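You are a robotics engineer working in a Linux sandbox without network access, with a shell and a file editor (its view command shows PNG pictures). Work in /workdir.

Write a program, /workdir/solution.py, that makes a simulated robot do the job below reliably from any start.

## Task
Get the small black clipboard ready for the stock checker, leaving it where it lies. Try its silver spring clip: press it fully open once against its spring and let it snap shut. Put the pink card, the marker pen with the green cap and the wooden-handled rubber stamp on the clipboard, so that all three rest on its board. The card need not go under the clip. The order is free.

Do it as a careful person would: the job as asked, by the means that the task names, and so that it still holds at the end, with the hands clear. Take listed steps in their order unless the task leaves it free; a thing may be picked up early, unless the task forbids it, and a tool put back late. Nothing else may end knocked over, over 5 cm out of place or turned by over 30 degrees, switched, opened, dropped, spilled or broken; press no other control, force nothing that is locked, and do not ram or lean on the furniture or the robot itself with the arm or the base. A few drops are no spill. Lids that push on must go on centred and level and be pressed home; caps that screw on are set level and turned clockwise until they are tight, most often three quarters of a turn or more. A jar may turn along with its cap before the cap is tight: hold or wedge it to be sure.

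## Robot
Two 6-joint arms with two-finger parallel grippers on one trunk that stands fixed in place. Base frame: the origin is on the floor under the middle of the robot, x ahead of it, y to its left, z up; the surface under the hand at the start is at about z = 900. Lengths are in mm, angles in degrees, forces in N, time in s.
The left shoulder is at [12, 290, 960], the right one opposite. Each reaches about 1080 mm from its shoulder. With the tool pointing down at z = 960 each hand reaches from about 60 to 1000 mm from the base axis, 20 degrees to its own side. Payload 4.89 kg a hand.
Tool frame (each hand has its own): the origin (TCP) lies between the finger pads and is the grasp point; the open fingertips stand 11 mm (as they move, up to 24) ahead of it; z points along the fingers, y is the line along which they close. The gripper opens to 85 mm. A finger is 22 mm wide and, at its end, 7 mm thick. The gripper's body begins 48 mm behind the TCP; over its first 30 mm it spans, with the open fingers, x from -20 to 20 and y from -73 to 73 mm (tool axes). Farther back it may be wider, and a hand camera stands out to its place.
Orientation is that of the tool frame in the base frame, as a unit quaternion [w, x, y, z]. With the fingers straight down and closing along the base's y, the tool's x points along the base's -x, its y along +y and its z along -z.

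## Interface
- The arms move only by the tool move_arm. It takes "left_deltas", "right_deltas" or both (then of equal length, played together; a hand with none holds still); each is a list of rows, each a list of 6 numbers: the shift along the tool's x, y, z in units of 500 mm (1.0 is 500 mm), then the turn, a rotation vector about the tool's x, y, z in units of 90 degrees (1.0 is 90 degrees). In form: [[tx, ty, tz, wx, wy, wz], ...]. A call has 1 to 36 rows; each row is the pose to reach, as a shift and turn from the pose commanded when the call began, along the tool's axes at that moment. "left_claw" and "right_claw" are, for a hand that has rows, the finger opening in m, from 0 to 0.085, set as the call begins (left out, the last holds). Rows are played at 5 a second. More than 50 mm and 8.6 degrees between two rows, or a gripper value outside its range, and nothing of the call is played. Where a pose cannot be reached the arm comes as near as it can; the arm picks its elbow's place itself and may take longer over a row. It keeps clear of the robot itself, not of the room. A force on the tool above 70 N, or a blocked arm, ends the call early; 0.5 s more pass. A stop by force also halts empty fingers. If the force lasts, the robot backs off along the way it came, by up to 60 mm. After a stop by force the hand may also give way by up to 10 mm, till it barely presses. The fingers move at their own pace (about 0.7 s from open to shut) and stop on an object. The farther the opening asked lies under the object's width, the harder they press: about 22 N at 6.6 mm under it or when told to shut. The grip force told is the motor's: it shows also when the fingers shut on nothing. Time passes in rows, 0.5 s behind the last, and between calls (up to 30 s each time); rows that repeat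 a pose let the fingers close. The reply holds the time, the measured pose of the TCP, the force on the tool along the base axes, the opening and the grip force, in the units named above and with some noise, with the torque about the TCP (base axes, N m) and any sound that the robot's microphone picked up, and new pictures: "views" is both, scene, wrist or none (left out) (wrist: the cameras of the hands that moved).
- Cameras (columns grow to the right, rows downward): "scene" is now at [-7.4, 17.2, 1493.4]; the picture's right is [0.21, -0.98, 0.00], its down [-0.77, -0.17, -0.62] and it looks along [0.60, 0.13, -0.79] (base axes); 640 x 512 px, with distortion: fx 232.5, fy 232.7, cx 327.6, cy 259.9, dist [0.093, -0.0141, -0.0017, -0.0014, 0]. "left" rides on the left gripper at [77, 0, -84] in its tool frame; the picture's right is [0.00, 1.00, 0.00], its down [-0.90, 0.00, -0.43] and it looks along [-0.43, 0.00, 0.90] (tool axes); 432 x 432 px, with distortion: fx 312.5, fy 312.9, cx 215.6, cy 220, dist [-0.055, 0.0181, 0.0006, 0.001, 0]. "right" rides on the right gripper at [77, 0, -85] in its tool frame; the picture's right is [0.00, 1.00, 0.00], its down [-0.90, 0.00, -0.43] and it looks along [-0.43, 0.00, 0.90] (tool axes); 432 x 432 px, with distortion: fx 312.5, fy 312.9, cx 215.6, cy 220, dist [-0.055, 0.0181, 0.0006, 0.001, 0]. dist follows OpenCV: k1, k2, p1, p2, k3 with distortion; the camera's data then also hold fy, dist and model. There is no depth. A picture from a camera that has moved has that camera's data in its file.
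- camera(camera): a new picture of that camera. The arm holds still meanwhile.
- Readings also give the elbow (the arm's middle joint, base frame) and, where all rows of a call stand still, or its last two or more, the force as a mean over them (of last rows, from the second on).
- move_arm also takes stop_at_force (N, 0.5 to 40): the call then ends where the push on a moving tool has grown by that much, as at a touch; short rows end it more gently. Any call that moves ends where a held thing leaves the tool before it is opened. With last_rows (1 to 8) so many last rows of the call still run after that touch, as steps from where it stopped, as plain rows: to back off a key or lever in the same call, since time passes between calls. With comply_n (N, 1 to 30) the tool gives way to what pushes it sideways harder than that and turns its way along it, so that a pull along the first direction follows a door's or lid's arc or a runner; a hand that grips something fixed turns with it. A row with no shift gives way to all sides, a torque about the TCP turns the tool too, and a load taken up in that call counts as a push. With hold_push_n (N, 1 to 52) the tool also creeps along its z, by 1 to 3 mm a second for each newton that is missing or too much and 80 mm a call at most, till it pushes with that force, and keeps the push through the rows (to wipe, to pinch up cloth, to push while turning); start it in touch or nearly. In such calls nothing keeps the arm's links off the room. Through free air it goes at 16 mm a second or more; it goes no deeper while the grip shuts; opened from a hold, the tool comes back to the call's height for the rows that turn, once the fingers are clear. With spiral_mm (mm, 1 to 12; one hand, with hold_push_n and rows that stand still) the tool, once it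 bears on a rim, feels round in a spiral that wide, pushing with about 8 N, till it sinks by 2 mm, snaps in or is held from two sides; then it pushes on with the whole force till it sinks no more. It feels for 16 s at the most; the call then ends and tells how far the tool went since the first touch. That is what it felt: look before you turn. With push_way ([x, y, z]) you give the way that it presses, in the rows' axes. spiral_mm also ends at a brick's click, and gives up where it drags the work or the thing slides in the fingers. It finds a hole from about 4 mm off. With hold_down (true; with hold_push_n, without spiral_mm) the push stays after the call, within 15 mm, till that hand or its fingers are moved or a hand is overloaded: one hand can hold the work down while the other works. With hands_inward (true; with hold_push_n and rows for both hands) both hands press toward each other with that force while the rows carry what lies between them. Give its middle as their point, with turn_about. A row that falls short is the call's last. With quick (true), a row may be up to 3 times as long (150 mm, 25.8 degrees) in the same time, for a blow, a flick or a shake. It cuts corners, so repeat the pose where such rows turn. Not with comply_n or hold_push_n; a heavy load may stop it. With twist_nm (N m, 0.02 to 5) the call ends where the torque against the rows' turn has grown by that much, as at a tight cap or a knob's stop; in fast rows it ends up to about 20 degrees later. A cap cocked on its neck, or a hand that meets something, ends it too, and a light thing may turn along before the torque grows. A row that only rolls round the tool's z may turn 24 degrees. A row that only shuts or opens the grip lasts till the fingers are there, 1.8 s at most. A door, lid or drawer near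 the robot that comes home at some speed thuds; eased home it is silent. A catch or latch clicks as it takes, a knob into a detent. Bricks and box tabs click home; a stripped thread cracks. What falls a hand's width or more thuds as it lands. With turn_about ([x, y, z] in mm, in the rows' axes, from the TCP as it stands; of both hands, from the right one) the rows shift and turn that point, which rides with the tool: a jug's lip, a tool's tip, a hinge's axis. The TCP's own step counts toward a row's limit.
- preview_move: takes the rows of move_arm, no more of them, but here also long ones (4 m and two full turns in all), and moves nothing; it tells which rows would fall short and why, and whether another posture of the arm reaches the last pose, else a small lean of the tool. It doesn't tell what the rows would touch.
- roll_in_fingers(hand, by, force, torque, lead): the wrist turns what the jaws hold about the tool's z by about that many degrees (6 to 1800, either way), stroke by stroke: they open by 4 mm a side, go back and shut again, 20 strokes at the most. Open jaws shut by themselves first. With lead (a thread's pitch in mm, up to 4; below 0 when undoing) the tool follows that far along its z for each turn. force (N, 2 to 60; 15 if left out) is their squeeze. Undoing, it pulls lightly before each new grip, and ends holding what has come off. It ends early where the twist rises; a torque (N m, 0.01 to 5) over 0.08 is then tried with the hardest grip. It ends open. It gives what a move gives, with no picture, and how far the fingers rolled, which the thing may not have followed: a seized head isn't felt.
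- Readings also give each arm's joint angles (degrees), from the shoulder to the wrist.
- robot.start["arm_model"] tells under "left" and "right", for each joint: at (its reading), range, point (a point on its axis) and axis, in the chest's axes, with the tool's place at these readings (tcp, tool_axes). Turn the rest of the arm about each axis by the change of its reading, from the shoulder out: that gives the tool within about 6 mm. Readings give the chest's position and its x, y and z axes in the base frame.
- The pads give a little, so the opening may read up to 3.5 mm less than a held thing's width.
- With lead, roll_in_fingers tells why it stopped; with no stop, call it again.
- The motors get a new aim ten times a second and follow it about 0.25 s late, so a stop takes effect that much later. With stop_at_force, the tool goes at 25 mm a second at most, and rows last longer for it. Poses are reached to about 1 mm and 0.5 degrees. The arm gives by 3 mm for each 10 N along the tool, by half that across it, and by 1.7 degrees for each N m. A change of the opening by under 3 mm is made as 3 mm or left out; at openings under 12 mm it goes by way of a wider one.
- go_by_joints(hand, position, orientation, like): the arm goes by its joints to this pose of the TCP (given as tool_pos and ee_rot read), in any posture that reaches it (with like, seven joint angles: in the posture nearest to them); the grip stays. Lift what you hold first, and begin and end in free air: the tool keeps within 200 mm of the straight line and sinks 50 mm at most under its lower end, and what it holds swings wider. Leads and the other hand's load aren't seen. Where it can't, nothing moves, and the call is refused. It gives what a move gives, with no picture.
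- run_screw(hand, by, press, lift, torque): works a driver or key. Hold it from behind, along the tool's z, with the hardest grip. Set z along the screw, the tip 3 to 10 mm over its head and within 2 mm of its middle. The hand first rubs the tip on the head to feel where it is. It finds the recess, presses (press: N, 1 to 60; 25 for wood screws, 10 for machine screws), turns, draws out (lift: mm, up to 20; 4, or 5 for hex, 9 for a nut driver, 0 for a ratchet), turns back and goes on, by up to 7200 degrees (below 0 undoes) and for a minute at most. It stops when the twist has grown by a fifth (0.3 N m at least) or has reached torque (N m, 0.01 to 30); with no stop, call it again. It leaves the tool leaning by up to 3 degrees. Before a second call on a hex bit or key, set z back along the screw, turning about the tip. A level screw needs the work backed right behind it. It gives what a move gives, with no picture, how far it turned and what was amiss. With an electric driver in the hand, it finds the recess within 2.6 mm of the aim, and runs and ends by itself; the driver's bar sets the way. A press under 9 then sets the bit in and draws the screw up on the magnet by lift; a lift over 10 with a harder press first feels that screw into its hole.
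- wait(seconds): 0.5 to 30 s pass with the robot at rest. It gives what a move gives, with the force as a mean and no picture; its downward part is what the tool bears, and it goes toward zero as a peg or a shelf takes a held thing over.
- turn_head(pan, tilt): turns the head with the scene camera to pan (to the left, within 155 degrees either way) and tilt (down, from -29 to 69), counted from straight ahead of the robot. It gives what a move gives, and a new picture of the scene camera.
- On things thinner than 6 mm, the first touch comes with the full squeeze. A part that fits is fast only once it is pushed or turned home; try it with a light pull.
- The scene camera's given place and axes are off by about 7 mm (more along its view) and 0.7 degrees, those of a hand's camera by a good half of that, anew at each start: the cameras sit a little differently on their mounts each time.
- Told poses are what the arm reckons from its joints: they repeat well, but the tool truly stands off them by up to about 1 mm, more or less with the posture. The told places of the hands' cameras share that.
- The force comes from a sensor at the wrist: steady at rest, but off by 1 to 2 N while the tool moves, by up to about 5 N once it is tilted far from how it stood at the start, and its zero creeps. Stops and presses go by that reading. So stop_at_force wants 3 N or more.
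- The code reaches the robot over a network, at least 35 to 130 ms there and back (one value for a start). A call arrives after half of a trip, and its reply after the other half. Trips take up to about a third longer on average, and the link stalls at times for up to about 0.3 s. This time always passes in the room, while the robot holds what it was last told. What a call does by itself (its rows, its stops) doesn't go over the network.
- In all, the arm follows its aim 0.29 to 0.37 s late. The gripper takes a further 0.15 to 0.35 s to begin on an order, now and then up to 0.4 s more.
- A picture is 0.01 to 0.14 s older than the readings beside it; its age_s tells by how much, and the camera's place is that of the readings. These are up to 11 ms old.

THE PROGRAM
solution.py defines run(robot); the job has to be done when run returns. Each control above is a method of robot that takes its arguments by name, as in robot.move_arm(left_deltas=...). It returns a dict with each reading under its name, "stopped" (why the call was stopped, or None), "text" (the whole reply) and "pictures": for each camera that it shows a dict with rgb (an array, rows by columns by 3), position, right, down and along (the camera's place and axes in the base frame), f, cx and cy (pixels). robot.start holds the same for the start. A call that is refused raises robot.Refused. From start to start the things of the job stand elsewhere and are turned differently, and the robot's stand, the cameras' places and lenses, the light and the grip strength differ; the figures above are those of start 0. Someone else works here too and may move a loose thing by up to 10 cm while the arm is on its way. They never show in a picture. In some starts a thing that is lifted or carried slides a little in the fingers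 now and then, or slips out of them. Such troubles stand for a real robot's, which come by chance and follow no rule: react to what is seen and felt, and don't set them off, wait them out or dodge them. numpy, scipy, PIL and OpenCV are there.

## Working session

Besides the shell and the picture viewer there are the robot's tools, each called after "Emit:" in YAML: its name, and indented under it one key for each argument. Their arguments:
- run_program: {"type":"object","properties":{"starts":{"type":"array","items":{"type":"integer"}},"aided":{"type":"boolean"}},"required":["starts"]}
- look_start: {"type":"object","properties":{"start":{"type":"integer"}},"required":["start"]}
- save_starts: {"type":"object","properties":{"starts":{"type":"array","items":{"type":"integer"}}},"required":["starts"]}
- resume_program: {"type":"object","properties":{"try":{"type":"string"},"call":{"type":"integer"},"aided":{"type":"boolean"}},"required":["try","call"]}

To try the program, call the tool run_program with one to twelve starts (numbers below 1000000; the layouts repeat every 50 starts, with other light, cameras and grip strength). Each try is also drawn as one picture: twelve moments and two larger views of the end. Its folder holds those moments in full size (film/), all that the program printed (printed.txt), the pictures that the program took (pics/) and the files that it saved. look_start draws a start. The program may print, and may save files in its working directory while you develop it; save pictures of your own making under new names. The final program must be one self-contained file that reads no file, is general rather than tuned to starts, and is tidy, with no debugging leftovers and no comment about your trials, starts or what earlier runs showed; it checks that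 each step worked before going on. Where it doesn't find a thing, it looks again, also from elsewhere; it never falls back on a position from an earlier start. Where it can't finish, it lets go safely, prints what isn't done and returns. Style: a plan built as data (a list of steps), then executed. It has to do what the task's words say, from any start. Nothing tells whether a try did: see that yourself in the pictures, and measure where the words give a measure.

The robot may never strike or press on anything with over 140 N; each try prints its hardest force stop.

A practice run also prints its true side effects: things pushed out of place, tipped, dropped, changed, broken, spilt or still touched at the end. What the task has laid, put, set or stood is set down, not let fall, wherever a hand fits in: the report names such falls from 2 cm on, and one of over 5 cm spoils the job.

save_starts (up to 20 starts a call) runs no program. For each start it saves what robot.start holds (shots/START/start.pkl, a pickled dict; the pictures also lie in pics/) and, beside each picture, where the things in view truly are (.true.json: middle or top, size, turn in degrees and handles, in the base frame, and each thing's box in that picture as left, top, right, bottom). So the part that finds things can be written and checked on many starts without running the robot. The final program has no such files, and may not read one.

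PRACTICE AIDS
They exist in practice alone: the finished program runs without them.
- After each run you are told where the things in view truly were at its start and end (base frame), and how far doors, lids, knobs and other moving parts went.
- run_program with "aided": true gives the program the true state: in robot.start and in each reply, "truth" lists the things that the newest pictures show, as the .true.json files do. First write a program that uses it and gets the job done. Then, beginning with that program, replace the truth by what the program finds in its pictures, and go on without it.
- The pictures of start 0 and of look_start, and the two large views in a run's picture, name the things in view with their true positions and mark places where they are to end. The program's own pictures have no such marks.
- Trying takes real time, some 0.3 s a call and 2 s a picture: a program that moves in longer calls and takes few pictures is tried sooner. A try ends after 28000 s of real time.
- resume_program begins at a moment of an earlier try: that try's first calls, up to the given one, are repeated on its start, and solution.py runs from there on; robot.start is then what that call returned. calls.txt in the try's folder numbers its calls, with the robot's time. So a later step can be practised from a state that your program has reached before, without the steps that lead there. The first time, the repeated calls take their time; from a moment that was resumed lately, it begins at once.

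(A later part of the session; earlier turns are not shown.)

View /workdir/view/s1.png

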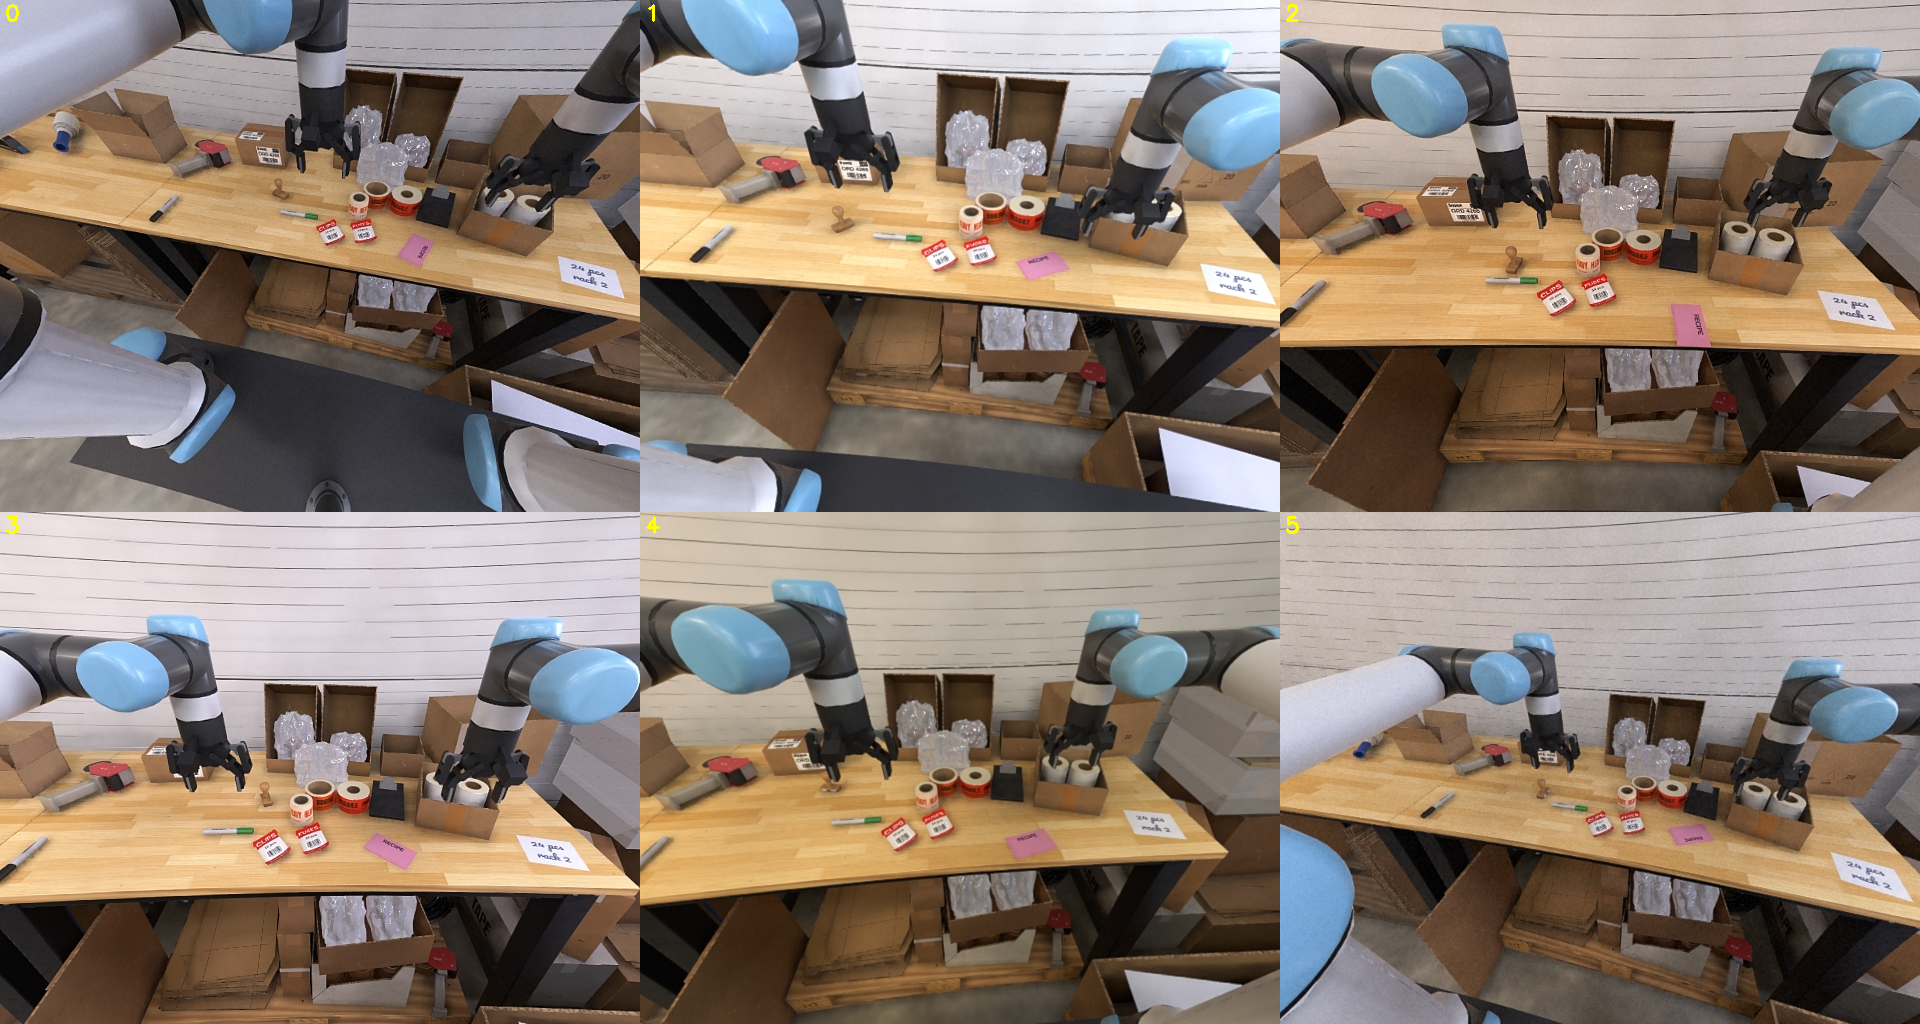

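View /workdir/view/r1.png

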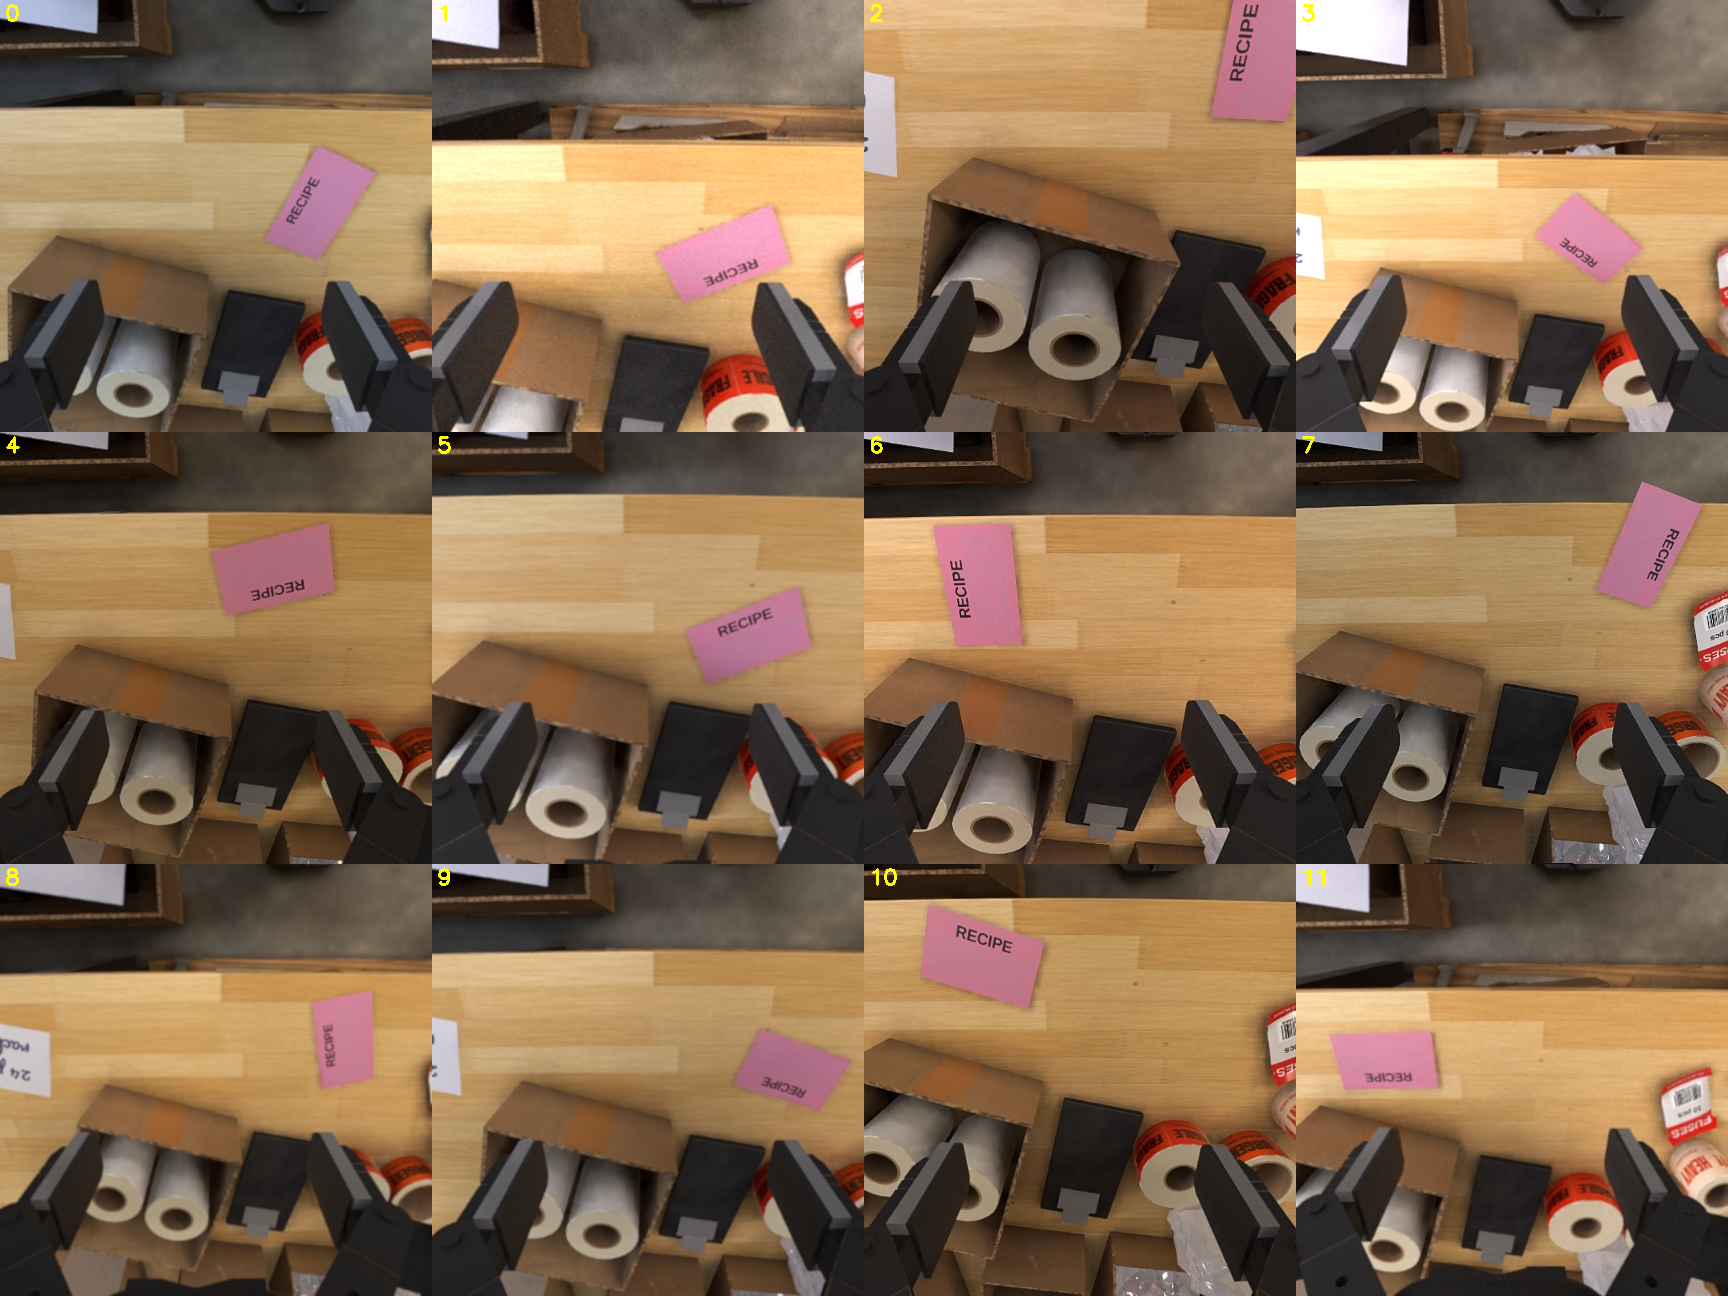

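View /workdir/view/l1.png

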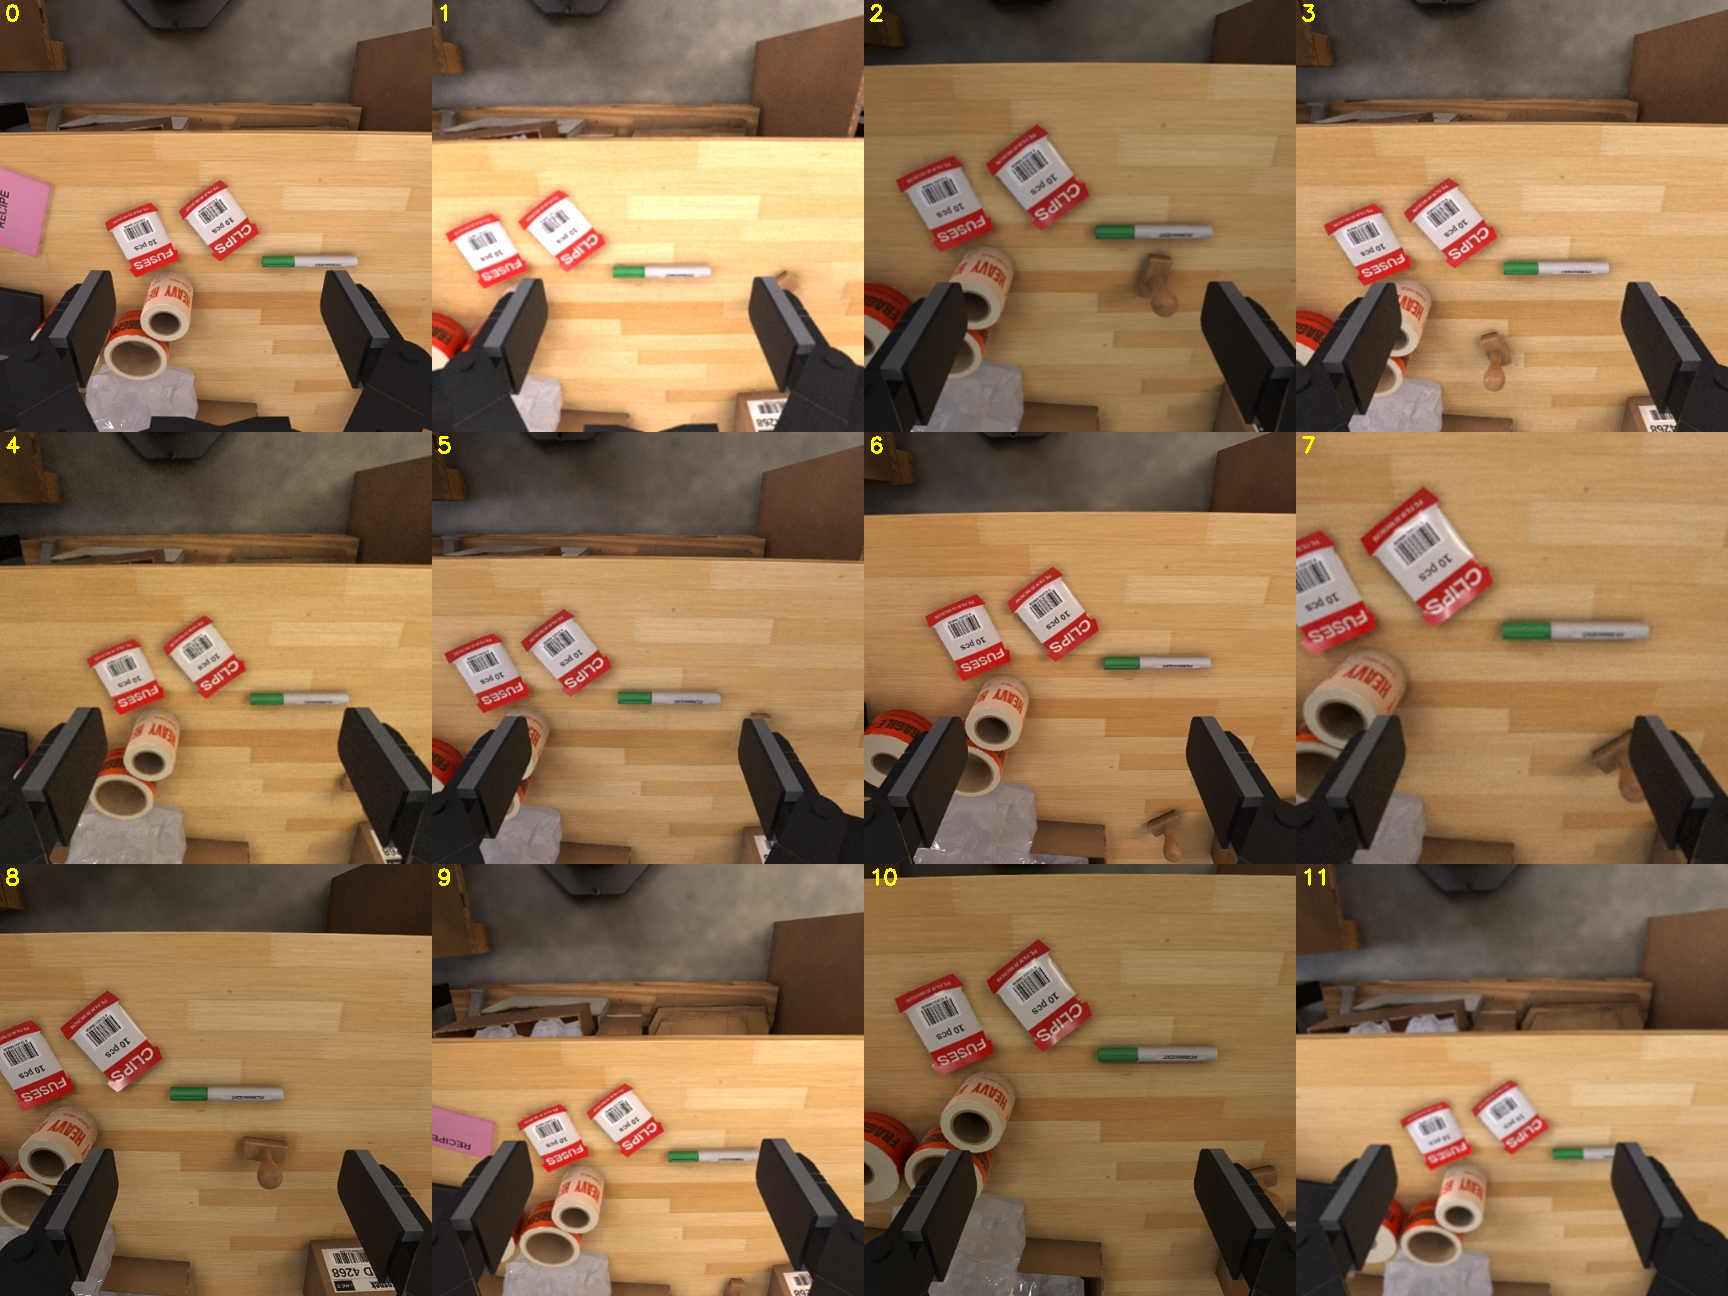

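```bash
cd /workdir; mkdir -p dev; mv dev_*.py dev/; cat > dev/base.py <<'E'
import numpy as np, cv2, pickle
from scipy.spatial.transform import Rotation as Rot, Slerp
np.set_printoptions(precision=1, suppress=True, linewidth=160)
def unit(v):
    v=np.asarray(v,float); return v/np.linalg.norm(v)
def rot(axis,deg): return Rot.from_rotvec(unit(axis)*np.radians(deg)).as_matrix()
Z=np.array([0,0,1.])
DOWN=np.diag([-1.,1,-1])
def quat2R(q): return Rot.from_quat([q[1],q[2],q[3],q[0]]).as_matrix()
def R2quat(R):
    q=Rot.from_matrix(R).as_quat(); return [float(q[3]),float(q[0]),float(q[1]),float(q[2])]
def tool(yaw=0,lean=0,roll=0):
    """lean: from straight down toward the azimuth yaw; roll about tool z"""
    return rot(Z,yaw)@rot([0,1,0],-lean)@DOWN@rot(Z,roll)
class Kin:
    def __init__(s,m,chest=(0,0,960)):
        s.at=np.array(m['at']); s.rng=np.array(m['range']); s.pt=np.array(m['point'])+chest; s.ax=np.array(m['axis'])
        s.tcp=np.array(m['tcp'])+chest; s.R=Rot.from_matrix(np.array(m['tool_axes']).T).as_matrix()
        s.J=[0,1,3,4,5,6]
    def fk(s,q,full=False):
        R=np.eye(3); t=np.zeros(3); P=[];A=[]
        for i in s.J:
            P.append(R@s.pt[i]+t); A.append(R@s.ax[i])
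            r=rot(s.ax[i],q[i]-s.at[i]); t=t+R@(s.pt[i]-r@s.pt[i]); R=R@r
        if full: return R@s.tcp+t,R@s.R,np.array(P),np.array(A)
        return R@s.tcp+t,R@s.R
    def ik(s,p,R,q0,n=60):
        q=np.array(q0,float)
        for _ in range(n):
            p1,R1,P,A=s.fk(q,True)
            e=np.r_[p-p1,Rot.from_matrix(R@R1.T).as_rotvec()*200]
            if np.linalg.norm(e)<0.2: return q
            J=np.vstack([np.cross(A,p1-P).T,A.T*200])
            d=np.degrees(J.T@np.linalg.solve(J@J.T+25*np.eye(6),e))
            q[s.J]+=d*min(1,15/np.abs(d).max())
        return None
    def ok(s,q): return q is not None and np.all(q>=s.rng[:,0]-1e-6) and np.all(q<=s.rng[:,1]+1e-6)
class Bot:
    def __init__(s,robot):
        s.r=robot; s.last=robot.start
    def pose(s,h): return np.array(s.last[h+'_tool_pos'],float),quat2R(s.last[h+'_ee_rot'])
    def rows(s,h,way,step=40,turn=7):
        p0,R0=s.pose(h); out=[]; p,R=p0,R0
        for p1,R1 in way:
            p1=np.array(p1,float)
            rv=Rot.from_matrix(R.T@R1).as_rotvec()
            n=max(1,int(np.ceil(max(np.linalg.norm(p1-p)/step,np.degrees(np.linalg.norm(rv))/turn))))
            for k in range(1,n+1):
                out.append((p+(p1-p)*k/n,R@Rot.from_rotvec(rv*k/n).as_matrix()))
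            p,R=p1,R1
        return out
    def rel(s,h,poses):
        p0,R0=s.pose(h)
        return [[float(x) for x in np.r_[R0.T@(p-p0)/500,Rot.from_matrix(R0.T@R).as_rotvec()/(np.pi/2)]] for p,R in poses]
    def move(s,h,way,claw=None,step=40,turn=7,hold=0,**kw):
        poses=s.rows(h,way,step,turn); poses+=[poses[-1]]*hold
        while poses:
            a={h+'_deltas':s.rel(h,poses[:36])}; poses=poses[36:]
            if claw is not None: a[h+'_claw']=claw/1000
            s.last=s.r.move_arm(**a,**kw)
            if s.last['stopped']: print('stopped',s.last['stopped']); break
        return s.last
    def preview(s,h,way):
        return s.r.preview_move(**{h+'_deltas':s.rel(h,way)})
    def pic(s,c):
        r=s.r.camera(camera=c); return r['pictures'][c]
CAM_P=np.array([77.,0,-84.5]); CAM_R=np.array([[0,1,0],[-.903,0,-.43],[-.43,0,.903]]).T
def look_pose(target,yaw,lean,dist,roll=0,up=8):
    R=tool(yaw,lean,roll); d=R@CAM_R@np.array([0,-np.sin(np.radians(up)),np.cos(np.radians(up))])
    return np.array(target)-d*dist-R@CAM_P,R
def project(p,X):
    X=np.atleast_2d(X)-p['position']; x=X@p['right']/(X@p['along']); y=X@p['down']/(X@p['along'])
    k1,k2,p1,p2,k3=p['dist']; r=x*x+y*y; g=1+k1*r+k2*r*r+k3*r**3
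    return np.c_[(x*g+2*p1*x*y+p2*(r+2*x*x))*p['f']+p['cx'],(y*g+p1*(r+2*y*y)+2*p2*x*y)*p['fy']+p['cy']]
def rays(p,uv):
    K=np.array([[p['f'],0,p['cx']],[0,p['fy'],p['cy']],[0,0,1]])
    n=cv2.undistortPoints(np.asarray(uv,float).reshape(-1,1,2),K,np.array(p['dist'],float)).reshape(-1,2)
    return n[:,:1]*p['right']+n[:,1:]*p['down']+p['along']
def on_plane(p,uv,z):
    d=rays(p,uv); return p['position']+d*((z-p['position'][2])/d[:,2])[:,None]
def truth(r,name):
    t=r['truth']
    if isinstance(t,dict): t=t.get('things',t)
    for x in t:
        if x['name']==name: return x
E
cat > dev/ex1.py <<'E'
def run(robot):
    b=Bot(robot); S={}
    print(str(robot.start['truth'])[:600])
    C=np.array([785,-225,915.]); L=np.array([859,-241,920.])
    def shot(h,name,pose):
        b.move(h,[pose]); print(name,pose[0],b.pose(h)[0],b.last[h+'_joint angles'])
        S[name]=b.pic(h)
    shot('right','top',look_pose(C,-12,-17,300))
    shot('right','top2',look_pose(L,-12,-10,210))
    shot('right','front',look_pose(C,-12,35,260))
    b.move('right',[([650,-225,1150],tool(-12,0))])
    shot('right','side',look_pose(L,-80,25,230))
    b.move('right',[([650,-225,1150],tool(-12,0))])
    shot('right','side2',look_pose(L,60,15,240))
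    b.move('right',[([480,-300,1150],tool(0,0))])
    St=np.array([728,375,940.])
    shot('left','stamp_top',look_pose(St,0,-17,260))
    shot('left','stamp_30',look_pose(St,0,20,220))
    shot('left','stamp_60',look_pose(St,-17,50,220))
    b.move('left',[([600,300,1100],tool(0,0))])
    shot('left','marker',look_pose([630,270,908],0,-10,200))
    b.move('left',[([450,450,1150],tool(0,0))])
    for pan,tilt in [(0,69),(0,45),(-40,60)]:
        r=robot.turn_head(pan=pan,tilt=tilt); S[f'head{pan}_{tilt}']=r['pictures']['scene']
    print(r['text'])
    pr=b.preview('right',[([450,-150,1100],tool(0,45)),([400,-150,1000],tool(0,90,90)),([400,-150,900],tool(0,90,90))])
    print(pr)
    pickle.dump(S,open('ex1.pkl','wb'))
E
cat dev/base.py dev/ex1.py > solution.py
```

```text
(no output)
```

Emit:
run_program:
  starts: [0]
  aided: true

```text
start 0: the program ran to its end; ended at 36 s after 27 calls; force stops 0; side effects: none; picture: runs/003_start0/film.png
truly, at the start (base frame, mm): small clipboard clip middle [859.0, -241.0, 920.0], turned to -0.0 degrees (shut 0.0, open 25.0); index card middle [556.0, -154.0, 901.0], turned 157.0 degrees; small clipboard middle [785.0, -225.0, 909.0], turned -102.0 degrees; marker pen middle [630.0, 277.0, 908.0], turned 0.0 degrees; rubber stamp middle [728.0, 375.0, 939.0], turned 73.0 degrees; sachet middle [564.0, 136.0, 908.0]; white label roll middle [743.0, -369.0, 958.0], turned -90.0 degrees; white label roll middle [707.0, -453.0, 958.0], turned -90.0 degrees; sachet middle [594.0, 26.0, 908.0]; low open carton middle [730.0, -412.0, 952.0], turned -107.0 degrees; marker cap middle [630.0, 222.0, 910.0], turned 0.0 degrees; label roll middle [688.0, 60.0, 937.0], turned -80.0 degrees; label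 roll middle [765.0, -105.0, 929.0], turned -70.0 degrees; handwritten note middle [555.0, -615.0, 900.0], its own corners [[520.0, -541.0, 901.0], [493.0, -668.0, 900.0], [590.0, -689.0, 900.0], [617.0, -562.0, 900.0]], 100% lying open; label roll middle [778.0, 5.0, 929.0], turned -20.0 degrees
truly, at the end (base frame, mm): small clipboard clip middle [859.0, -241.0, 920.0], turned to -0.0 degrees (shut 0.0, open 25.0); index card middle [556.0, -154.0, 901.0], turned 157.0 degrees; small clipboard middle [785.0, -225.0, 909.0], turned -102.0 degrees; marker pen middle [630.0, 277.0, 908.0], turned 0.0 degrees; rubber stamp middle [728.0, 375.0, 939.0], turned 73.0 degrees; white label roll middle [743.0, -369.0, 958.0], turned -90.0 degrees; white label roll middle [707.0, -453.0, 958.0], turned -90.0 degrees; low open carton middle [730.0, -412.0, 952.0], turned -107.0 degrees; marker cap middle [630.0, 222.0, 910.0], turned 0.0 degrees; label roll middle [765.0, -105.0, 929.0], turned -70.0 degrees; handwritten note middle [555.0, -615.0, 900.0], its own corners [[520.0, -541.0, 901.0], [493.0, -668.0, 900.0], [590.0, -689.0, 900.0], [617.0, -562.0, 900.0]], 100% lying open; sachet middle [564.0, 136.0, 908.0]; sachet middle [594.0, 26.0, 908.0]
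truly, parts that move: small clipboard clip turns from 0 (shut) to 25 (open) degrees: -0 at the start, -0 to -0 on the way, -0 at the end; tape gun pressure roller turns from 0 (shut) to 360 (open) degrees: -0 at the start, -0 to -0 on the way, -0 at the end
.0 mm and 1.0 degrees; another posture of the arm reaches the last pose)', 'right hand would fall short': 'row 3 (row 3: joint 4 at its end (1 is at the shoulder); short by 90.0 mm and 1.0 degrees; another posture of the arm reaches the last pose)', 'truth': [{'name': 'small clipboard clip', 'centre': [859.0, -241.0, 920.0], 'handles': [[877.0, -245.0, 929.0]], 'moves': 'turns', 'axis': [0.21, 0.98, 0.0], 'pivot': [861.0, -241.0, 920.0], 'now': -0.0, 'shut_open': [0.0, 25.0]}, {'name': 'index card', 'centre': [556.0, -154.0, 901.0], 'size': [127.0, 76.0, 2.0], 'yaw': 157.0, 'tilt': 0, 'foot_top_z': [900.0, 902.0]}, {'name': 'small clipboard', 'centre': [785.0, -225.0, 909.0], 'size': [110.0, 200.0, 19.0], 'yaw': -102.0, 'tilt': 0, 'foot_top_z': [900.0, 919.0]}, {'name': 'marker pen', 'centre': [630.0, 277.0, 908.0], 'size': [17.0, 16.0, 126.0], 'yaw': 0.0, 'tilt': 90, 'foot_top_z': [900.0, 917.0]}, {'name': 'rubber stamp', 'centre': [728.0, 375.0, 939.0], 'size': [62.0, 32.0, 78.0], 'yaw': 73.0, 'tilt': 0, 'foot_top_z': [900.0, 978.0], 'handles': [[728.0, 375.0, 961.0]]}, {'name': 'white label roll', 'centre': [743.0, -369.0, 958.0], 'size': [84.0, 84.0, 108.0], 'yaw': -90.0, 'tilt': 0, 'foot_top_z': [904.0, 1012.0]}, {'name': 'white label roll', 'centre': [707.0, -453.0, 958.0], 'size': [84.0, 84.0, 108.0], 'yaw': -90.0, 'tilt': 0, 'foot_top_z': [904.0, 1012.0]}, {'name': 'low open carton', 'centre': [730.0, -412.0, 952.0], 'size': [200.0, 220.0, 105.0], 'yaw': -107.0, 'tilt': 0, 'foot_top_z': [900.0, 1005.0]}, {'name':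 'marker cap', 'centre': [630.0, 222.0, 910.0], 'size': [18.0, 20.0, 45.0], 'yaw': 0.0, 'tilt': 90, 'foot_top_z': [900.0, 920.0]}, {'name': 'label roll', 'centre': [765.0, -105.0, 929.0], 'size': [108.0, 108.0, 58.0], 'yaw': -70.0, 'tilt': 0, 'foot_top_z': [900.0, 958.0]}, {'name': 'handwritten note', 'centre': [555.0, -615.0, 900.0], 'corners': [[617.0, -562.0, 900.0], [520.0, -541.0, 901.0], [493.0, -668.0, 900.0], [590.0, -689.0, 900.0]], 'top_z': 901.0, 'own_corners': [[520.0, -541.0, 901.0], [493.0, -668.0, 900.0], [590.0, -689.0, 900.0], [617.0, -562.0, 900.0]], 'lies_open': 1.0}, {'name': 'sachet', 'centre': [564.0, 136.0, 908.0], 'corners': [[622.0, 137.0, 921.0], [583.0, 192.0, 909.0], [504.0, 136.0, 907.0], [543.0, 81.0, 919.0]], 'top_z': 921.0}, {'name': 'sachet', 'centre': [594.0, 26.0, 908.0], 'corners': [[650.0, 12.0, 921.0], [627.0, 76.0, 909.0], [536.0, 42.0, 907.0], [560.0, -22.0, 920.0]], 'top_z': 921.0}], 'pictures': {}}
```

```bash
cd /workdir; ls runs/003_start0 runs/003_start0/*/; cut -c1-400 runs/003_start0/printed.txt | grep -v "^{" | head -50; cat > dev/mont.py <<'E'
import pickle,sys,cv2,numpy as np
def mont(ims,out,cols=3,labels=None,scale=1):
    H=max(i.shape[0] for i in ims);W=max(i.shape[1] for i in ims); o=[]
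    for k,i in enumerate(ims):
        c=np.zeros((H,W,3),np.uint8); c[:i.shape[0],:i.shape[1]]=i if i.ndim==3 else i[...,None]
        if scale!=1: c=cv2.resize(c,None,fx=scale,fy=scale,interpolation=cv2.INTER_CUBIC if scale>1 else cv2.INTER_AREA)
        if labels: cv2.putText(c,str(labels[k]),(4,16),0,0.55,(0,255,255),1,cv2.LINE_AA)
        o.append(c)
    while len(o)%cols: o.append(np.zeros_like(o[0]))
    cv2.imwrite(out,np.vstack([np.hstack(o[i:i+cols]) for i in range(0,len(o),cols)]))
E
python3 - <<'E'
import sys; sys.path.insert(0,'dev')
from mont import *
S=pickle.load(open('runs/003_start0/ex1.pkl','rb'))
k=list(S)[:9]
mont([S[a]['rgb'][...,::-1] for a in k],'view/a.png',3,k,1.25)
k=list(S)[9:]
mont([S[a]['rgb'][...,::-1] for a in k],'view/b.png',3,k,0.8)
E
```

```text
runs/003_start0:
calls.txt
ex1.pkl
film
film.png
pics
printed.txt
solution.py

runs/003_start0/film/:
00_0s.png
01_6s.png
02_14s.png
03_14s.png
04_20s.png
05_26s.png
06_32s.png
07_33s.png
08_34s.png
09_34s.png
10_36s.png
11_36s.png

runs/003_start0/pics/:
000_left.json
000_left.png
000_right.json
000_right.png
000_scene.json
000_scene.png
002_right.json
002_right.png
004_right.json
004_right.png
007_right.json
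007_right.png
010_right.json
010_right.png
014_right.json
014_right.png
018_left.json
018_left.png
020_left.json
020_left.png
023_left.json
023_left.png
026_left.json
026_left.png
029_scene.json
029_scene.png
030_scene.json
030_scene.png
031_scene.json
031_scene.png
[{'name': 'small clipboard clip', 'centre': [859.0, -241.0, 920.0], 'handles': [[877.0, -245.0, 929.0]], 'moves': 'turns', 'axis': [0.21, 0.98, 0.0], 'pivot': [861.0, -241.0, 920.0], 'now': -0.0, 'shut_open': [0.0, 25.0]}, {'name': 'index card', 'centre': [556.0, -154.0, 901.0], 'size': [127.0, 76.0, 2.0], 'yaw': 157.0, 'tilt': 0, 'foot_top_z': [900.0, 902.0]}, {'name': 'small clipboard', 'centre'
top [ 830.5 -234.7 1111.7] [ 792.2 -239.3 1115.8] [2.5, 58.8, 0.0, 1.4, 45.6, 86.5, 12.6]
top2 [ 892.1 -248.  1031.7] [ 807.  -241.7 1101.2] [2.3, 60.2, 0.0, 1.2, 47.9, 86.7, 13.0]
front [ 692.4 -205.3 1048.4] [ 692.7 -205.  1048.1] [12.1, 14.2, 0.0, 103.2, 150.2, 103.5, 20.1]
side [ 850.4 -192.  1045.7] [ 850.7 -192.8 1044.4] [13.8, 53.5, 0.0, 28.5, 80.0, 114.9, 94.4]
side2 [ 842.7 -269.2 1060.8] [ 842.4 -269.5 1059.6] [-2.8, 37.0, 0.0, 55.6, 99.2, 76.8, -62.1]
stamp_top [ 774.8  375.  1096.7] [ 775.   374.6 1097.3] [-6.5, 44.8, 0.0, 31.1, 59.1, 91.9, -6.4]
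stamp_30 [ 695.4  375.  1061.6] [ 695.4  374.7 1060.8] [-9.3, 9.8, 0.0, 98.6, 128.1, 86.8, -8.9]
stamp_60 [ 642.9  401.  1029. ] [ 642.2  401.3 1029.4] [-24.2, 3.0, 0.0, 129.9, 175.0, 59.7, -29.1]
marker [ 665.2  270.  1009.7] [ 665.7  269.9 1009.3] [1.4, 23.5, 0.0, 79.0, 92.6, 89.7, 1.4]
clock: 36.0
left_tool_pos: [450.5, 449.3, 1150.5]
left_ee_rot: [0.001, 0.0, 1.0, -0.001]
left_wrist_force: [-0.1, 0.1, -0.6]
left_wrist_torque: [-0.04, -0.01, 0.02]
left_finger_gap: 85.1
left_grasp_force: 0.0
left_joint angles: [-24.4, -16.9, 0.0, 103.1, 86.3, 89.9, -24.4]
left_elbow: [-50.2, 362.9, 1366.9]
right_tool_pos: [479.9, -298.7, 1149.5]
right_ee_rot: [-0.001, 0.001, 1.0, 0.003]
right_wrist_force: [-0.3, 0.3, -0.1]
right_wrist_torque: [-0.06, -0.08, 0.0]
right_finger_gap: 85.1
right_grasp_force: 0.1
right_joint angles: [-1.9, -10.3, 0.0, 98.3, 87.9, 89.7, -1.8]
right_elbow: [-16.0, -410.0, 1377.8]
chest position: [-0.0, 0.0, 960.0]
chest axes: [[1.0, 0.0, 0.0], [0.0, 1.0, 0.0], [0.0, 0.0, 1.0]]
head pan, tilt: [-40.0, 59.9]
```

View /workdir/view/a.png

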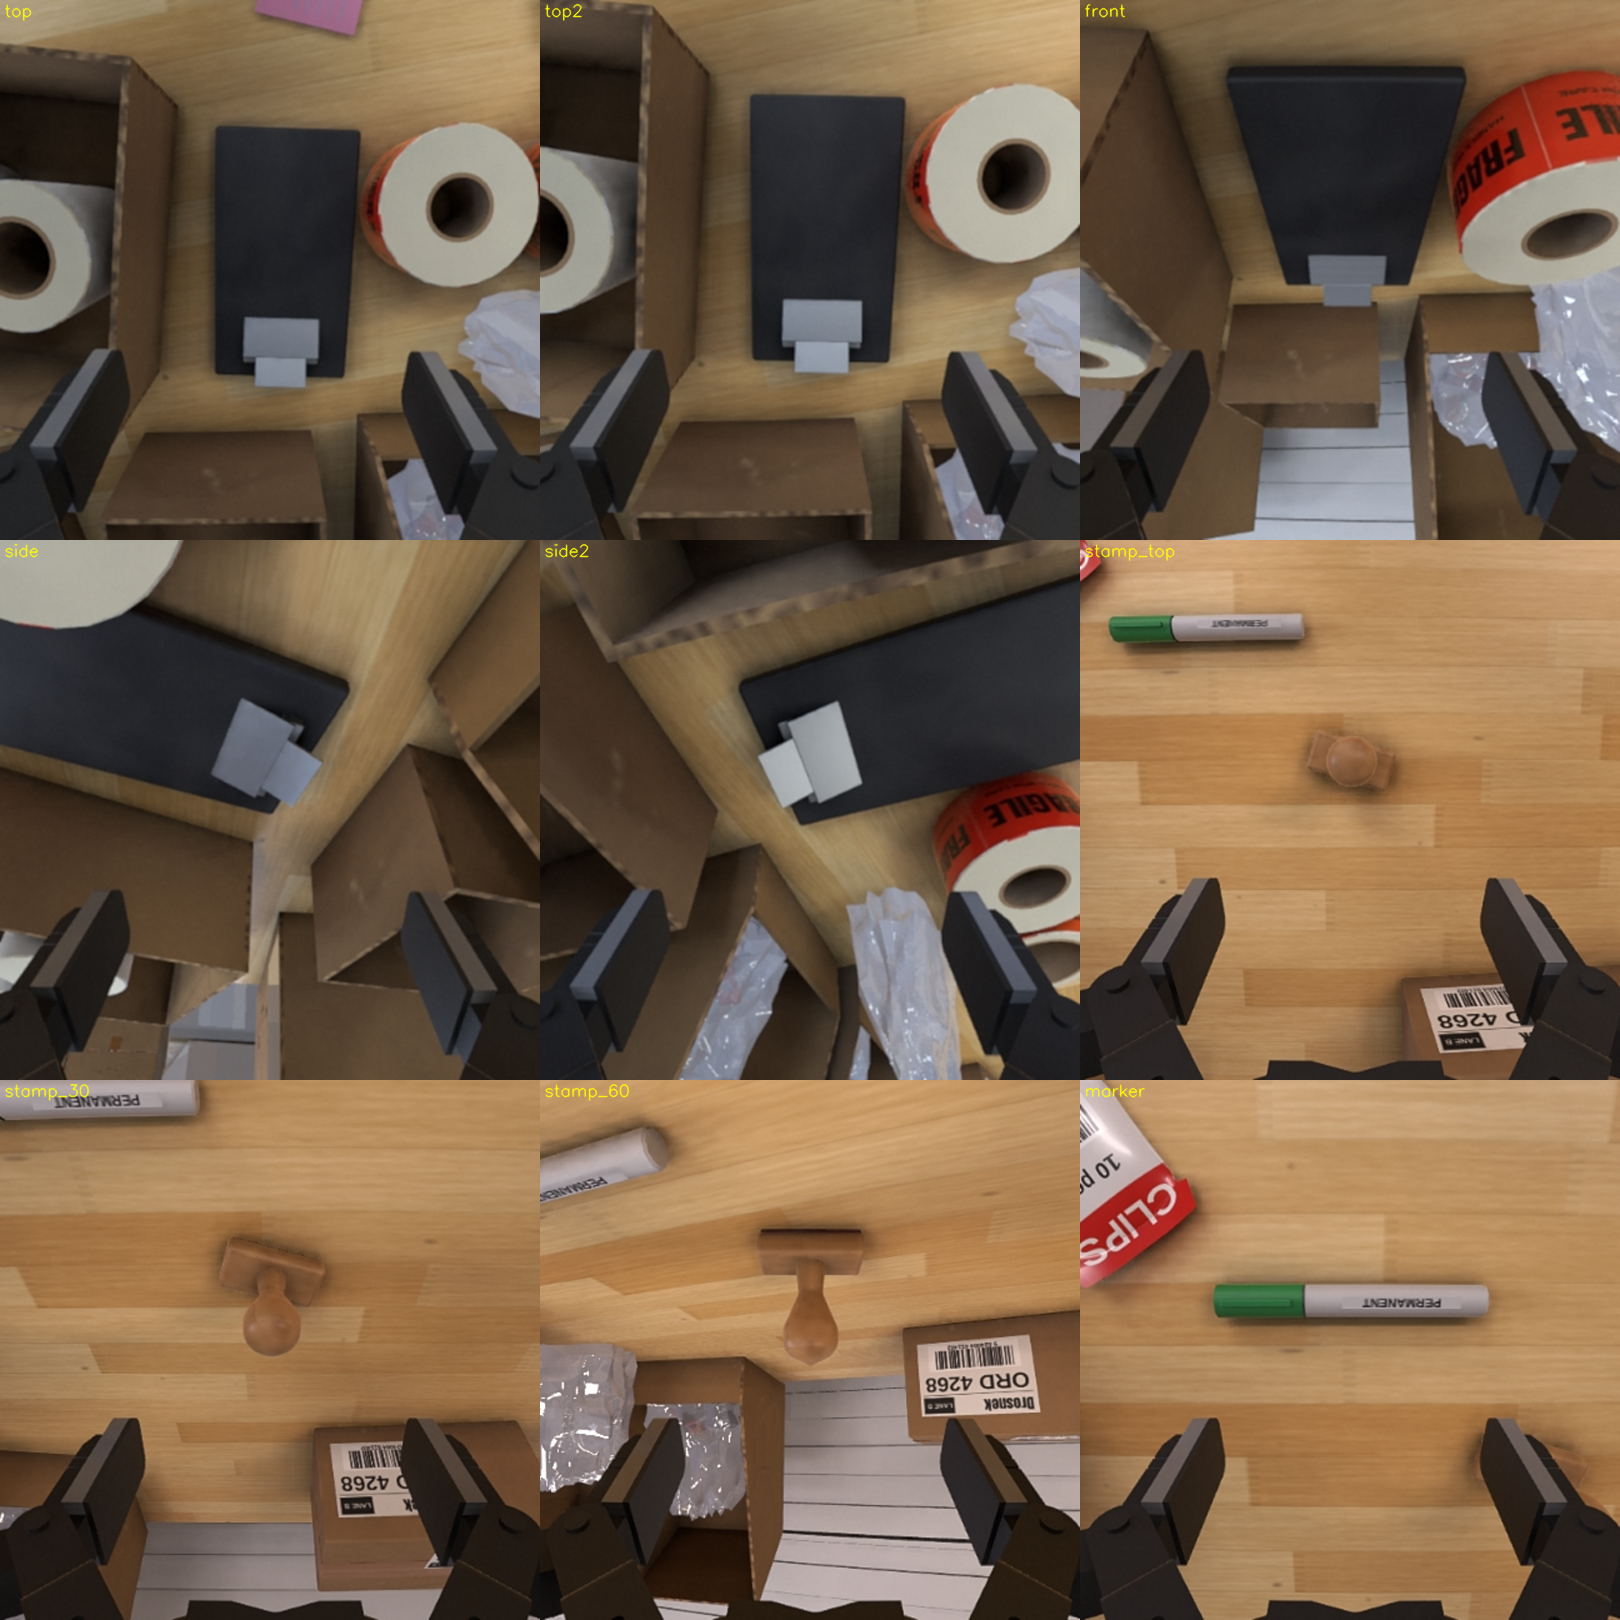

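View /workdir/view/b.png

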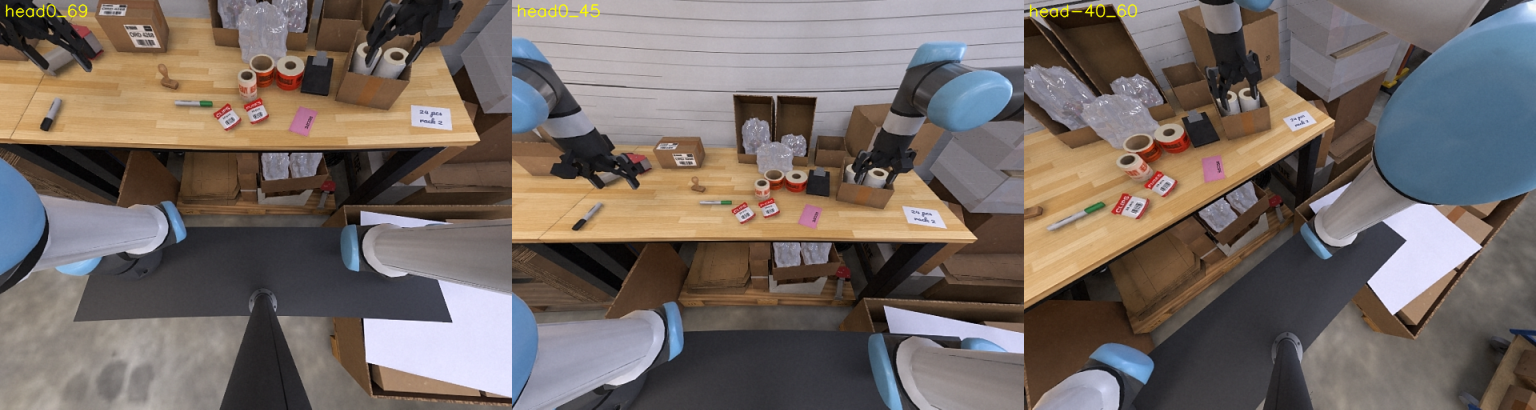

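```bash
cd /workdir; cat > dev/m1.py <<'E'
import sys; sys.path.insert(0,'dev')
from base import *
S=pickle.load(open('runs/003_start0/ex1.pkl','rb'))
off={'top':(0,0),'top2':(540,0),'front':(1080,0),'side':(0,540),'side2':(540,540),'stamp_top':(1080,540),'stamp_30':(0,1080),'stamp_60':(540,1080),'marker':(1080,1080)}
def px(n,x,y): return ((x-off[n][0]+.5)/1.25-.5,(y-off[n][1]+.5)/1.25-.5)
def tri(obs):
    A=np.zeros((3,3));b=np.zeros(3)
    for n,x,y in obs:
        d=unit(rays(S[n],[px(n,x,y)])[0]); M=np.eye(3)-np.outer(d,d); A+=M; b+=M@S[n]['position']
    X=np.linalg.solve(A,b); e=[np.linalg.norm(project(S[n],X)[0]-px(n,x,y)) for n,x,y in obs]
    return X,np.array(e)
u=np.array([.978,-.208,0]);v=np.array([.208,.978,0]);C=np.array([785,-225,0])
def show(name,obs):
    X,e=tri(obs); print(name,X,'uvz',np.array([(X-C)@u,(X-C)@v,X[2]]),e)
show('near right',[('top',216,127),('top2',751,96),('front',1228,80)])
show('near left',[('top',360,131),('top2',905,99),('front',1465,82)])
show('far right',[('top',216,374),('top2',753,359),('front',1285,284),('side',272,813),('side2',739,688)])
show('far left',[('top',344,377),('top2',889,362),('front',1409,285),('side',349,689),('side2',801,825)])
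show('jaw near right',[('top',244,318),('top2',783,299),('front',1309,255),('side',212,773),('side2',838,701)])
show('jaw near left',[('top',319,319),('top2',862,301),('front',1385,256),('side',243,699),('side2',862,782)])
show('tab far right',[('top',255,386),('top2',795,372),('front',1324,305),('side',293,806),('side2',759,757)])
show('tab far left',[('top',305,387),('top2',848,373),('front',1371,306),('side',321,763),('side2',781,807)])
show('tab near right',[('top',256,358),('top2',795,342),('side',266,789),('side2',794,740)])
show('jaw far right',[('top',244,357),('top2',782,340),('side2',791,723)])
show('jaw far left',[('top',318,359),('top2',861,342),('side',295,729),('side2',818,801)])
show('box behind top near R',[('top',105,520),('top2',637,513),('front',1220,403)])
show('box behind top near L',[('top',326,522),('top2',870,513),('front',1379,403)])
show('box behind bottom near L',[('top',311,431),('top2',855,419),('front',1377,302)])
show('carton top front L',[('top',130,59),('top2',652,6)])
show('carton bottom front L',[('top',177,104),('top2',709,72)])
p=S['head0_69']
for z in (780,798,820): print(z,on_plane(p,np.array([[75,320],[452,321],[423,228],[200,227],[263,297]])/.8,z))
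print(on_plane(p,np.array([[20,144],[200,144],[478,144]])/.8,900))
print(on_plane(S['marker'],[px('marker',1214,1301),px('marker',1304,1301),px('marker',1488,1301)],908.5))
# stamp profile: intersect with the vertical plane through its axis
p=S['stamp_60']; A=np.array([728,375,0.]); n=unit(np.r_[(A-p['position'])[:2],0]); s=np.cross(Z,n)
for x,y in [(811,1365),(783,1335),(839,1335),(798,1290),(824,1290),(798,1275),(824,1275),(790,1310),(832,1310)]:
    d=rays(p,[px('stamp_60',x,y)])[0]; X=p['position']+d*((A-p['position'])@n)/(d@n); print((X-A)@s,X[2])
im=S['stamp_60']['rgb'][90:260,140:300,::-1]; im2=S['stamp_30']['rgb'][90:260,140:300,::-1];im3=S['stamp_top']['rgb'][90:260,140:300,::-1]
cv2.imwrite('view/a.png',cv2.resize(np.hstack([im,im2,im3])[::-1,::-1],None,fx=3,fy=3,interpolation=cv2.INTER_CUBIC))
E
python3 dev/m1.py
```

```text
near right [ 677.7 -257.5  909.8] uvz [-98.2 -54.1 909.8] [0.2 0.3 0.2]
near left [ 700.6 -151.7  910.7] uvz [-97.7  54.1 910.7] [0.6 0.4 1. ]
far right [ 870.1 -298.7  910.4] uvz [ 98.6 -54.4 910.4] [0.7 0.7 1.3 0.8 1.9]
far left [ 892.7 -192.9  910.9] uvz [ 98.6  53.8 910.9] [0.5 0.9 0.3 2.  0.2]
jaw near right [ 826.  -264.6  911.9] uvz [ 48.4 -30.2 911.9] [1.1 0.8 0.5 1.  1.4]
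jaw near left [ 838.5 -206.4  912.6] uvz [ 48.5  29.3 912.6] [0.6 0.6 0.7 0.2 0.5]
tab far right [ 877.4 -265.4  930.9] uvz [ 98.8 -20.3 930.9] [0.4 1.  0.5 0.7 1.5]
tab far left [ 885.7 -227.   931.2] uvz [ 98.9  19.  931.2] [0.  0.8 0.9 1.9 0.8]
tab near right [ 858.  -261.   923.2] uvz [ 78.9 -20.  923.2] [0.3 1.2 2.  2. ]
jaw far right [ 853.2 -270.6  925.7] uvz [ 76.2 -30.4 925.7] [1.1 0.5 1.5]
jaw far left [ 867.6 -213.2  922.4] uvz [ 78.3  28.7 922.4] [0.8 0.2 0.6 0.8]
box behind top near R [ 920.  -373.1 1000.1] uvz [ 162.8 -116.8 1000.1] [1.2 1.  1.6]
box behind top near L [ 946.8 -230.5 1000.6] uvz [ 159.3   28.3 1000.6] [0.8 0.8 0. ]
box behind bottom near L [ 945.1 -228.6  899.7] uvz [157.3  29.8 899.7] [0.2 0.2 0. ]
carton top front L [ 660.2 -282.  1016.3] uvz [-110.2  -81.7 1016.3] [0.  0.1]
carton bottom front L [ 651.7 -285.3  895.9] uvz [-117.8  -86.7  895.9] [0.1 0.1]
780 [[-120.7  563.5  780. ]
 [-124.8 -574.   780. ]
 [ 163.1 -587.   780. ]
 [ 164.9  235.7  780. ]
 [ -74.4   -3.2  780. ]]
798 [[-118.2  548.8  798. ]
 [-122.2 -559.1  798. ]
 [ 158.1 -571.7  798. ]
 [ 160.   229.6  798. ]
 [ -73.1   -3.1  798. ]]
820 [[-115.3  530.9  820. ]
 [-119.1 -540.9  820. ]
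 [ 152.1 -553.1  820. ]
 [ 153.9  222.1  820. ]
 [ -71.6   -3.   820. ]]
[[ 426.4  816.7  900. ]
 [ 450.8  230.5  900. ]
 [ 430.4 -745.7  900. ]]
[[630.8 200.2 908.5]
 [631.  246.1 908.5]
 [630.9 339.2 908.5]]
0.2983570797885315 976.8506500134663
-15.025457160470394 960.0919661897674
15.559309742361647 960.0334077897918
-7.10603973939514 933.5343450224922
7.5538988303482215 933.5123647787877
-7.2064019313161305 924.2803453229302
7.619633755236958 924.2602885520826
-11.426612249577646 945.5527137890018
11.914515551780228 945.5133158186416
```

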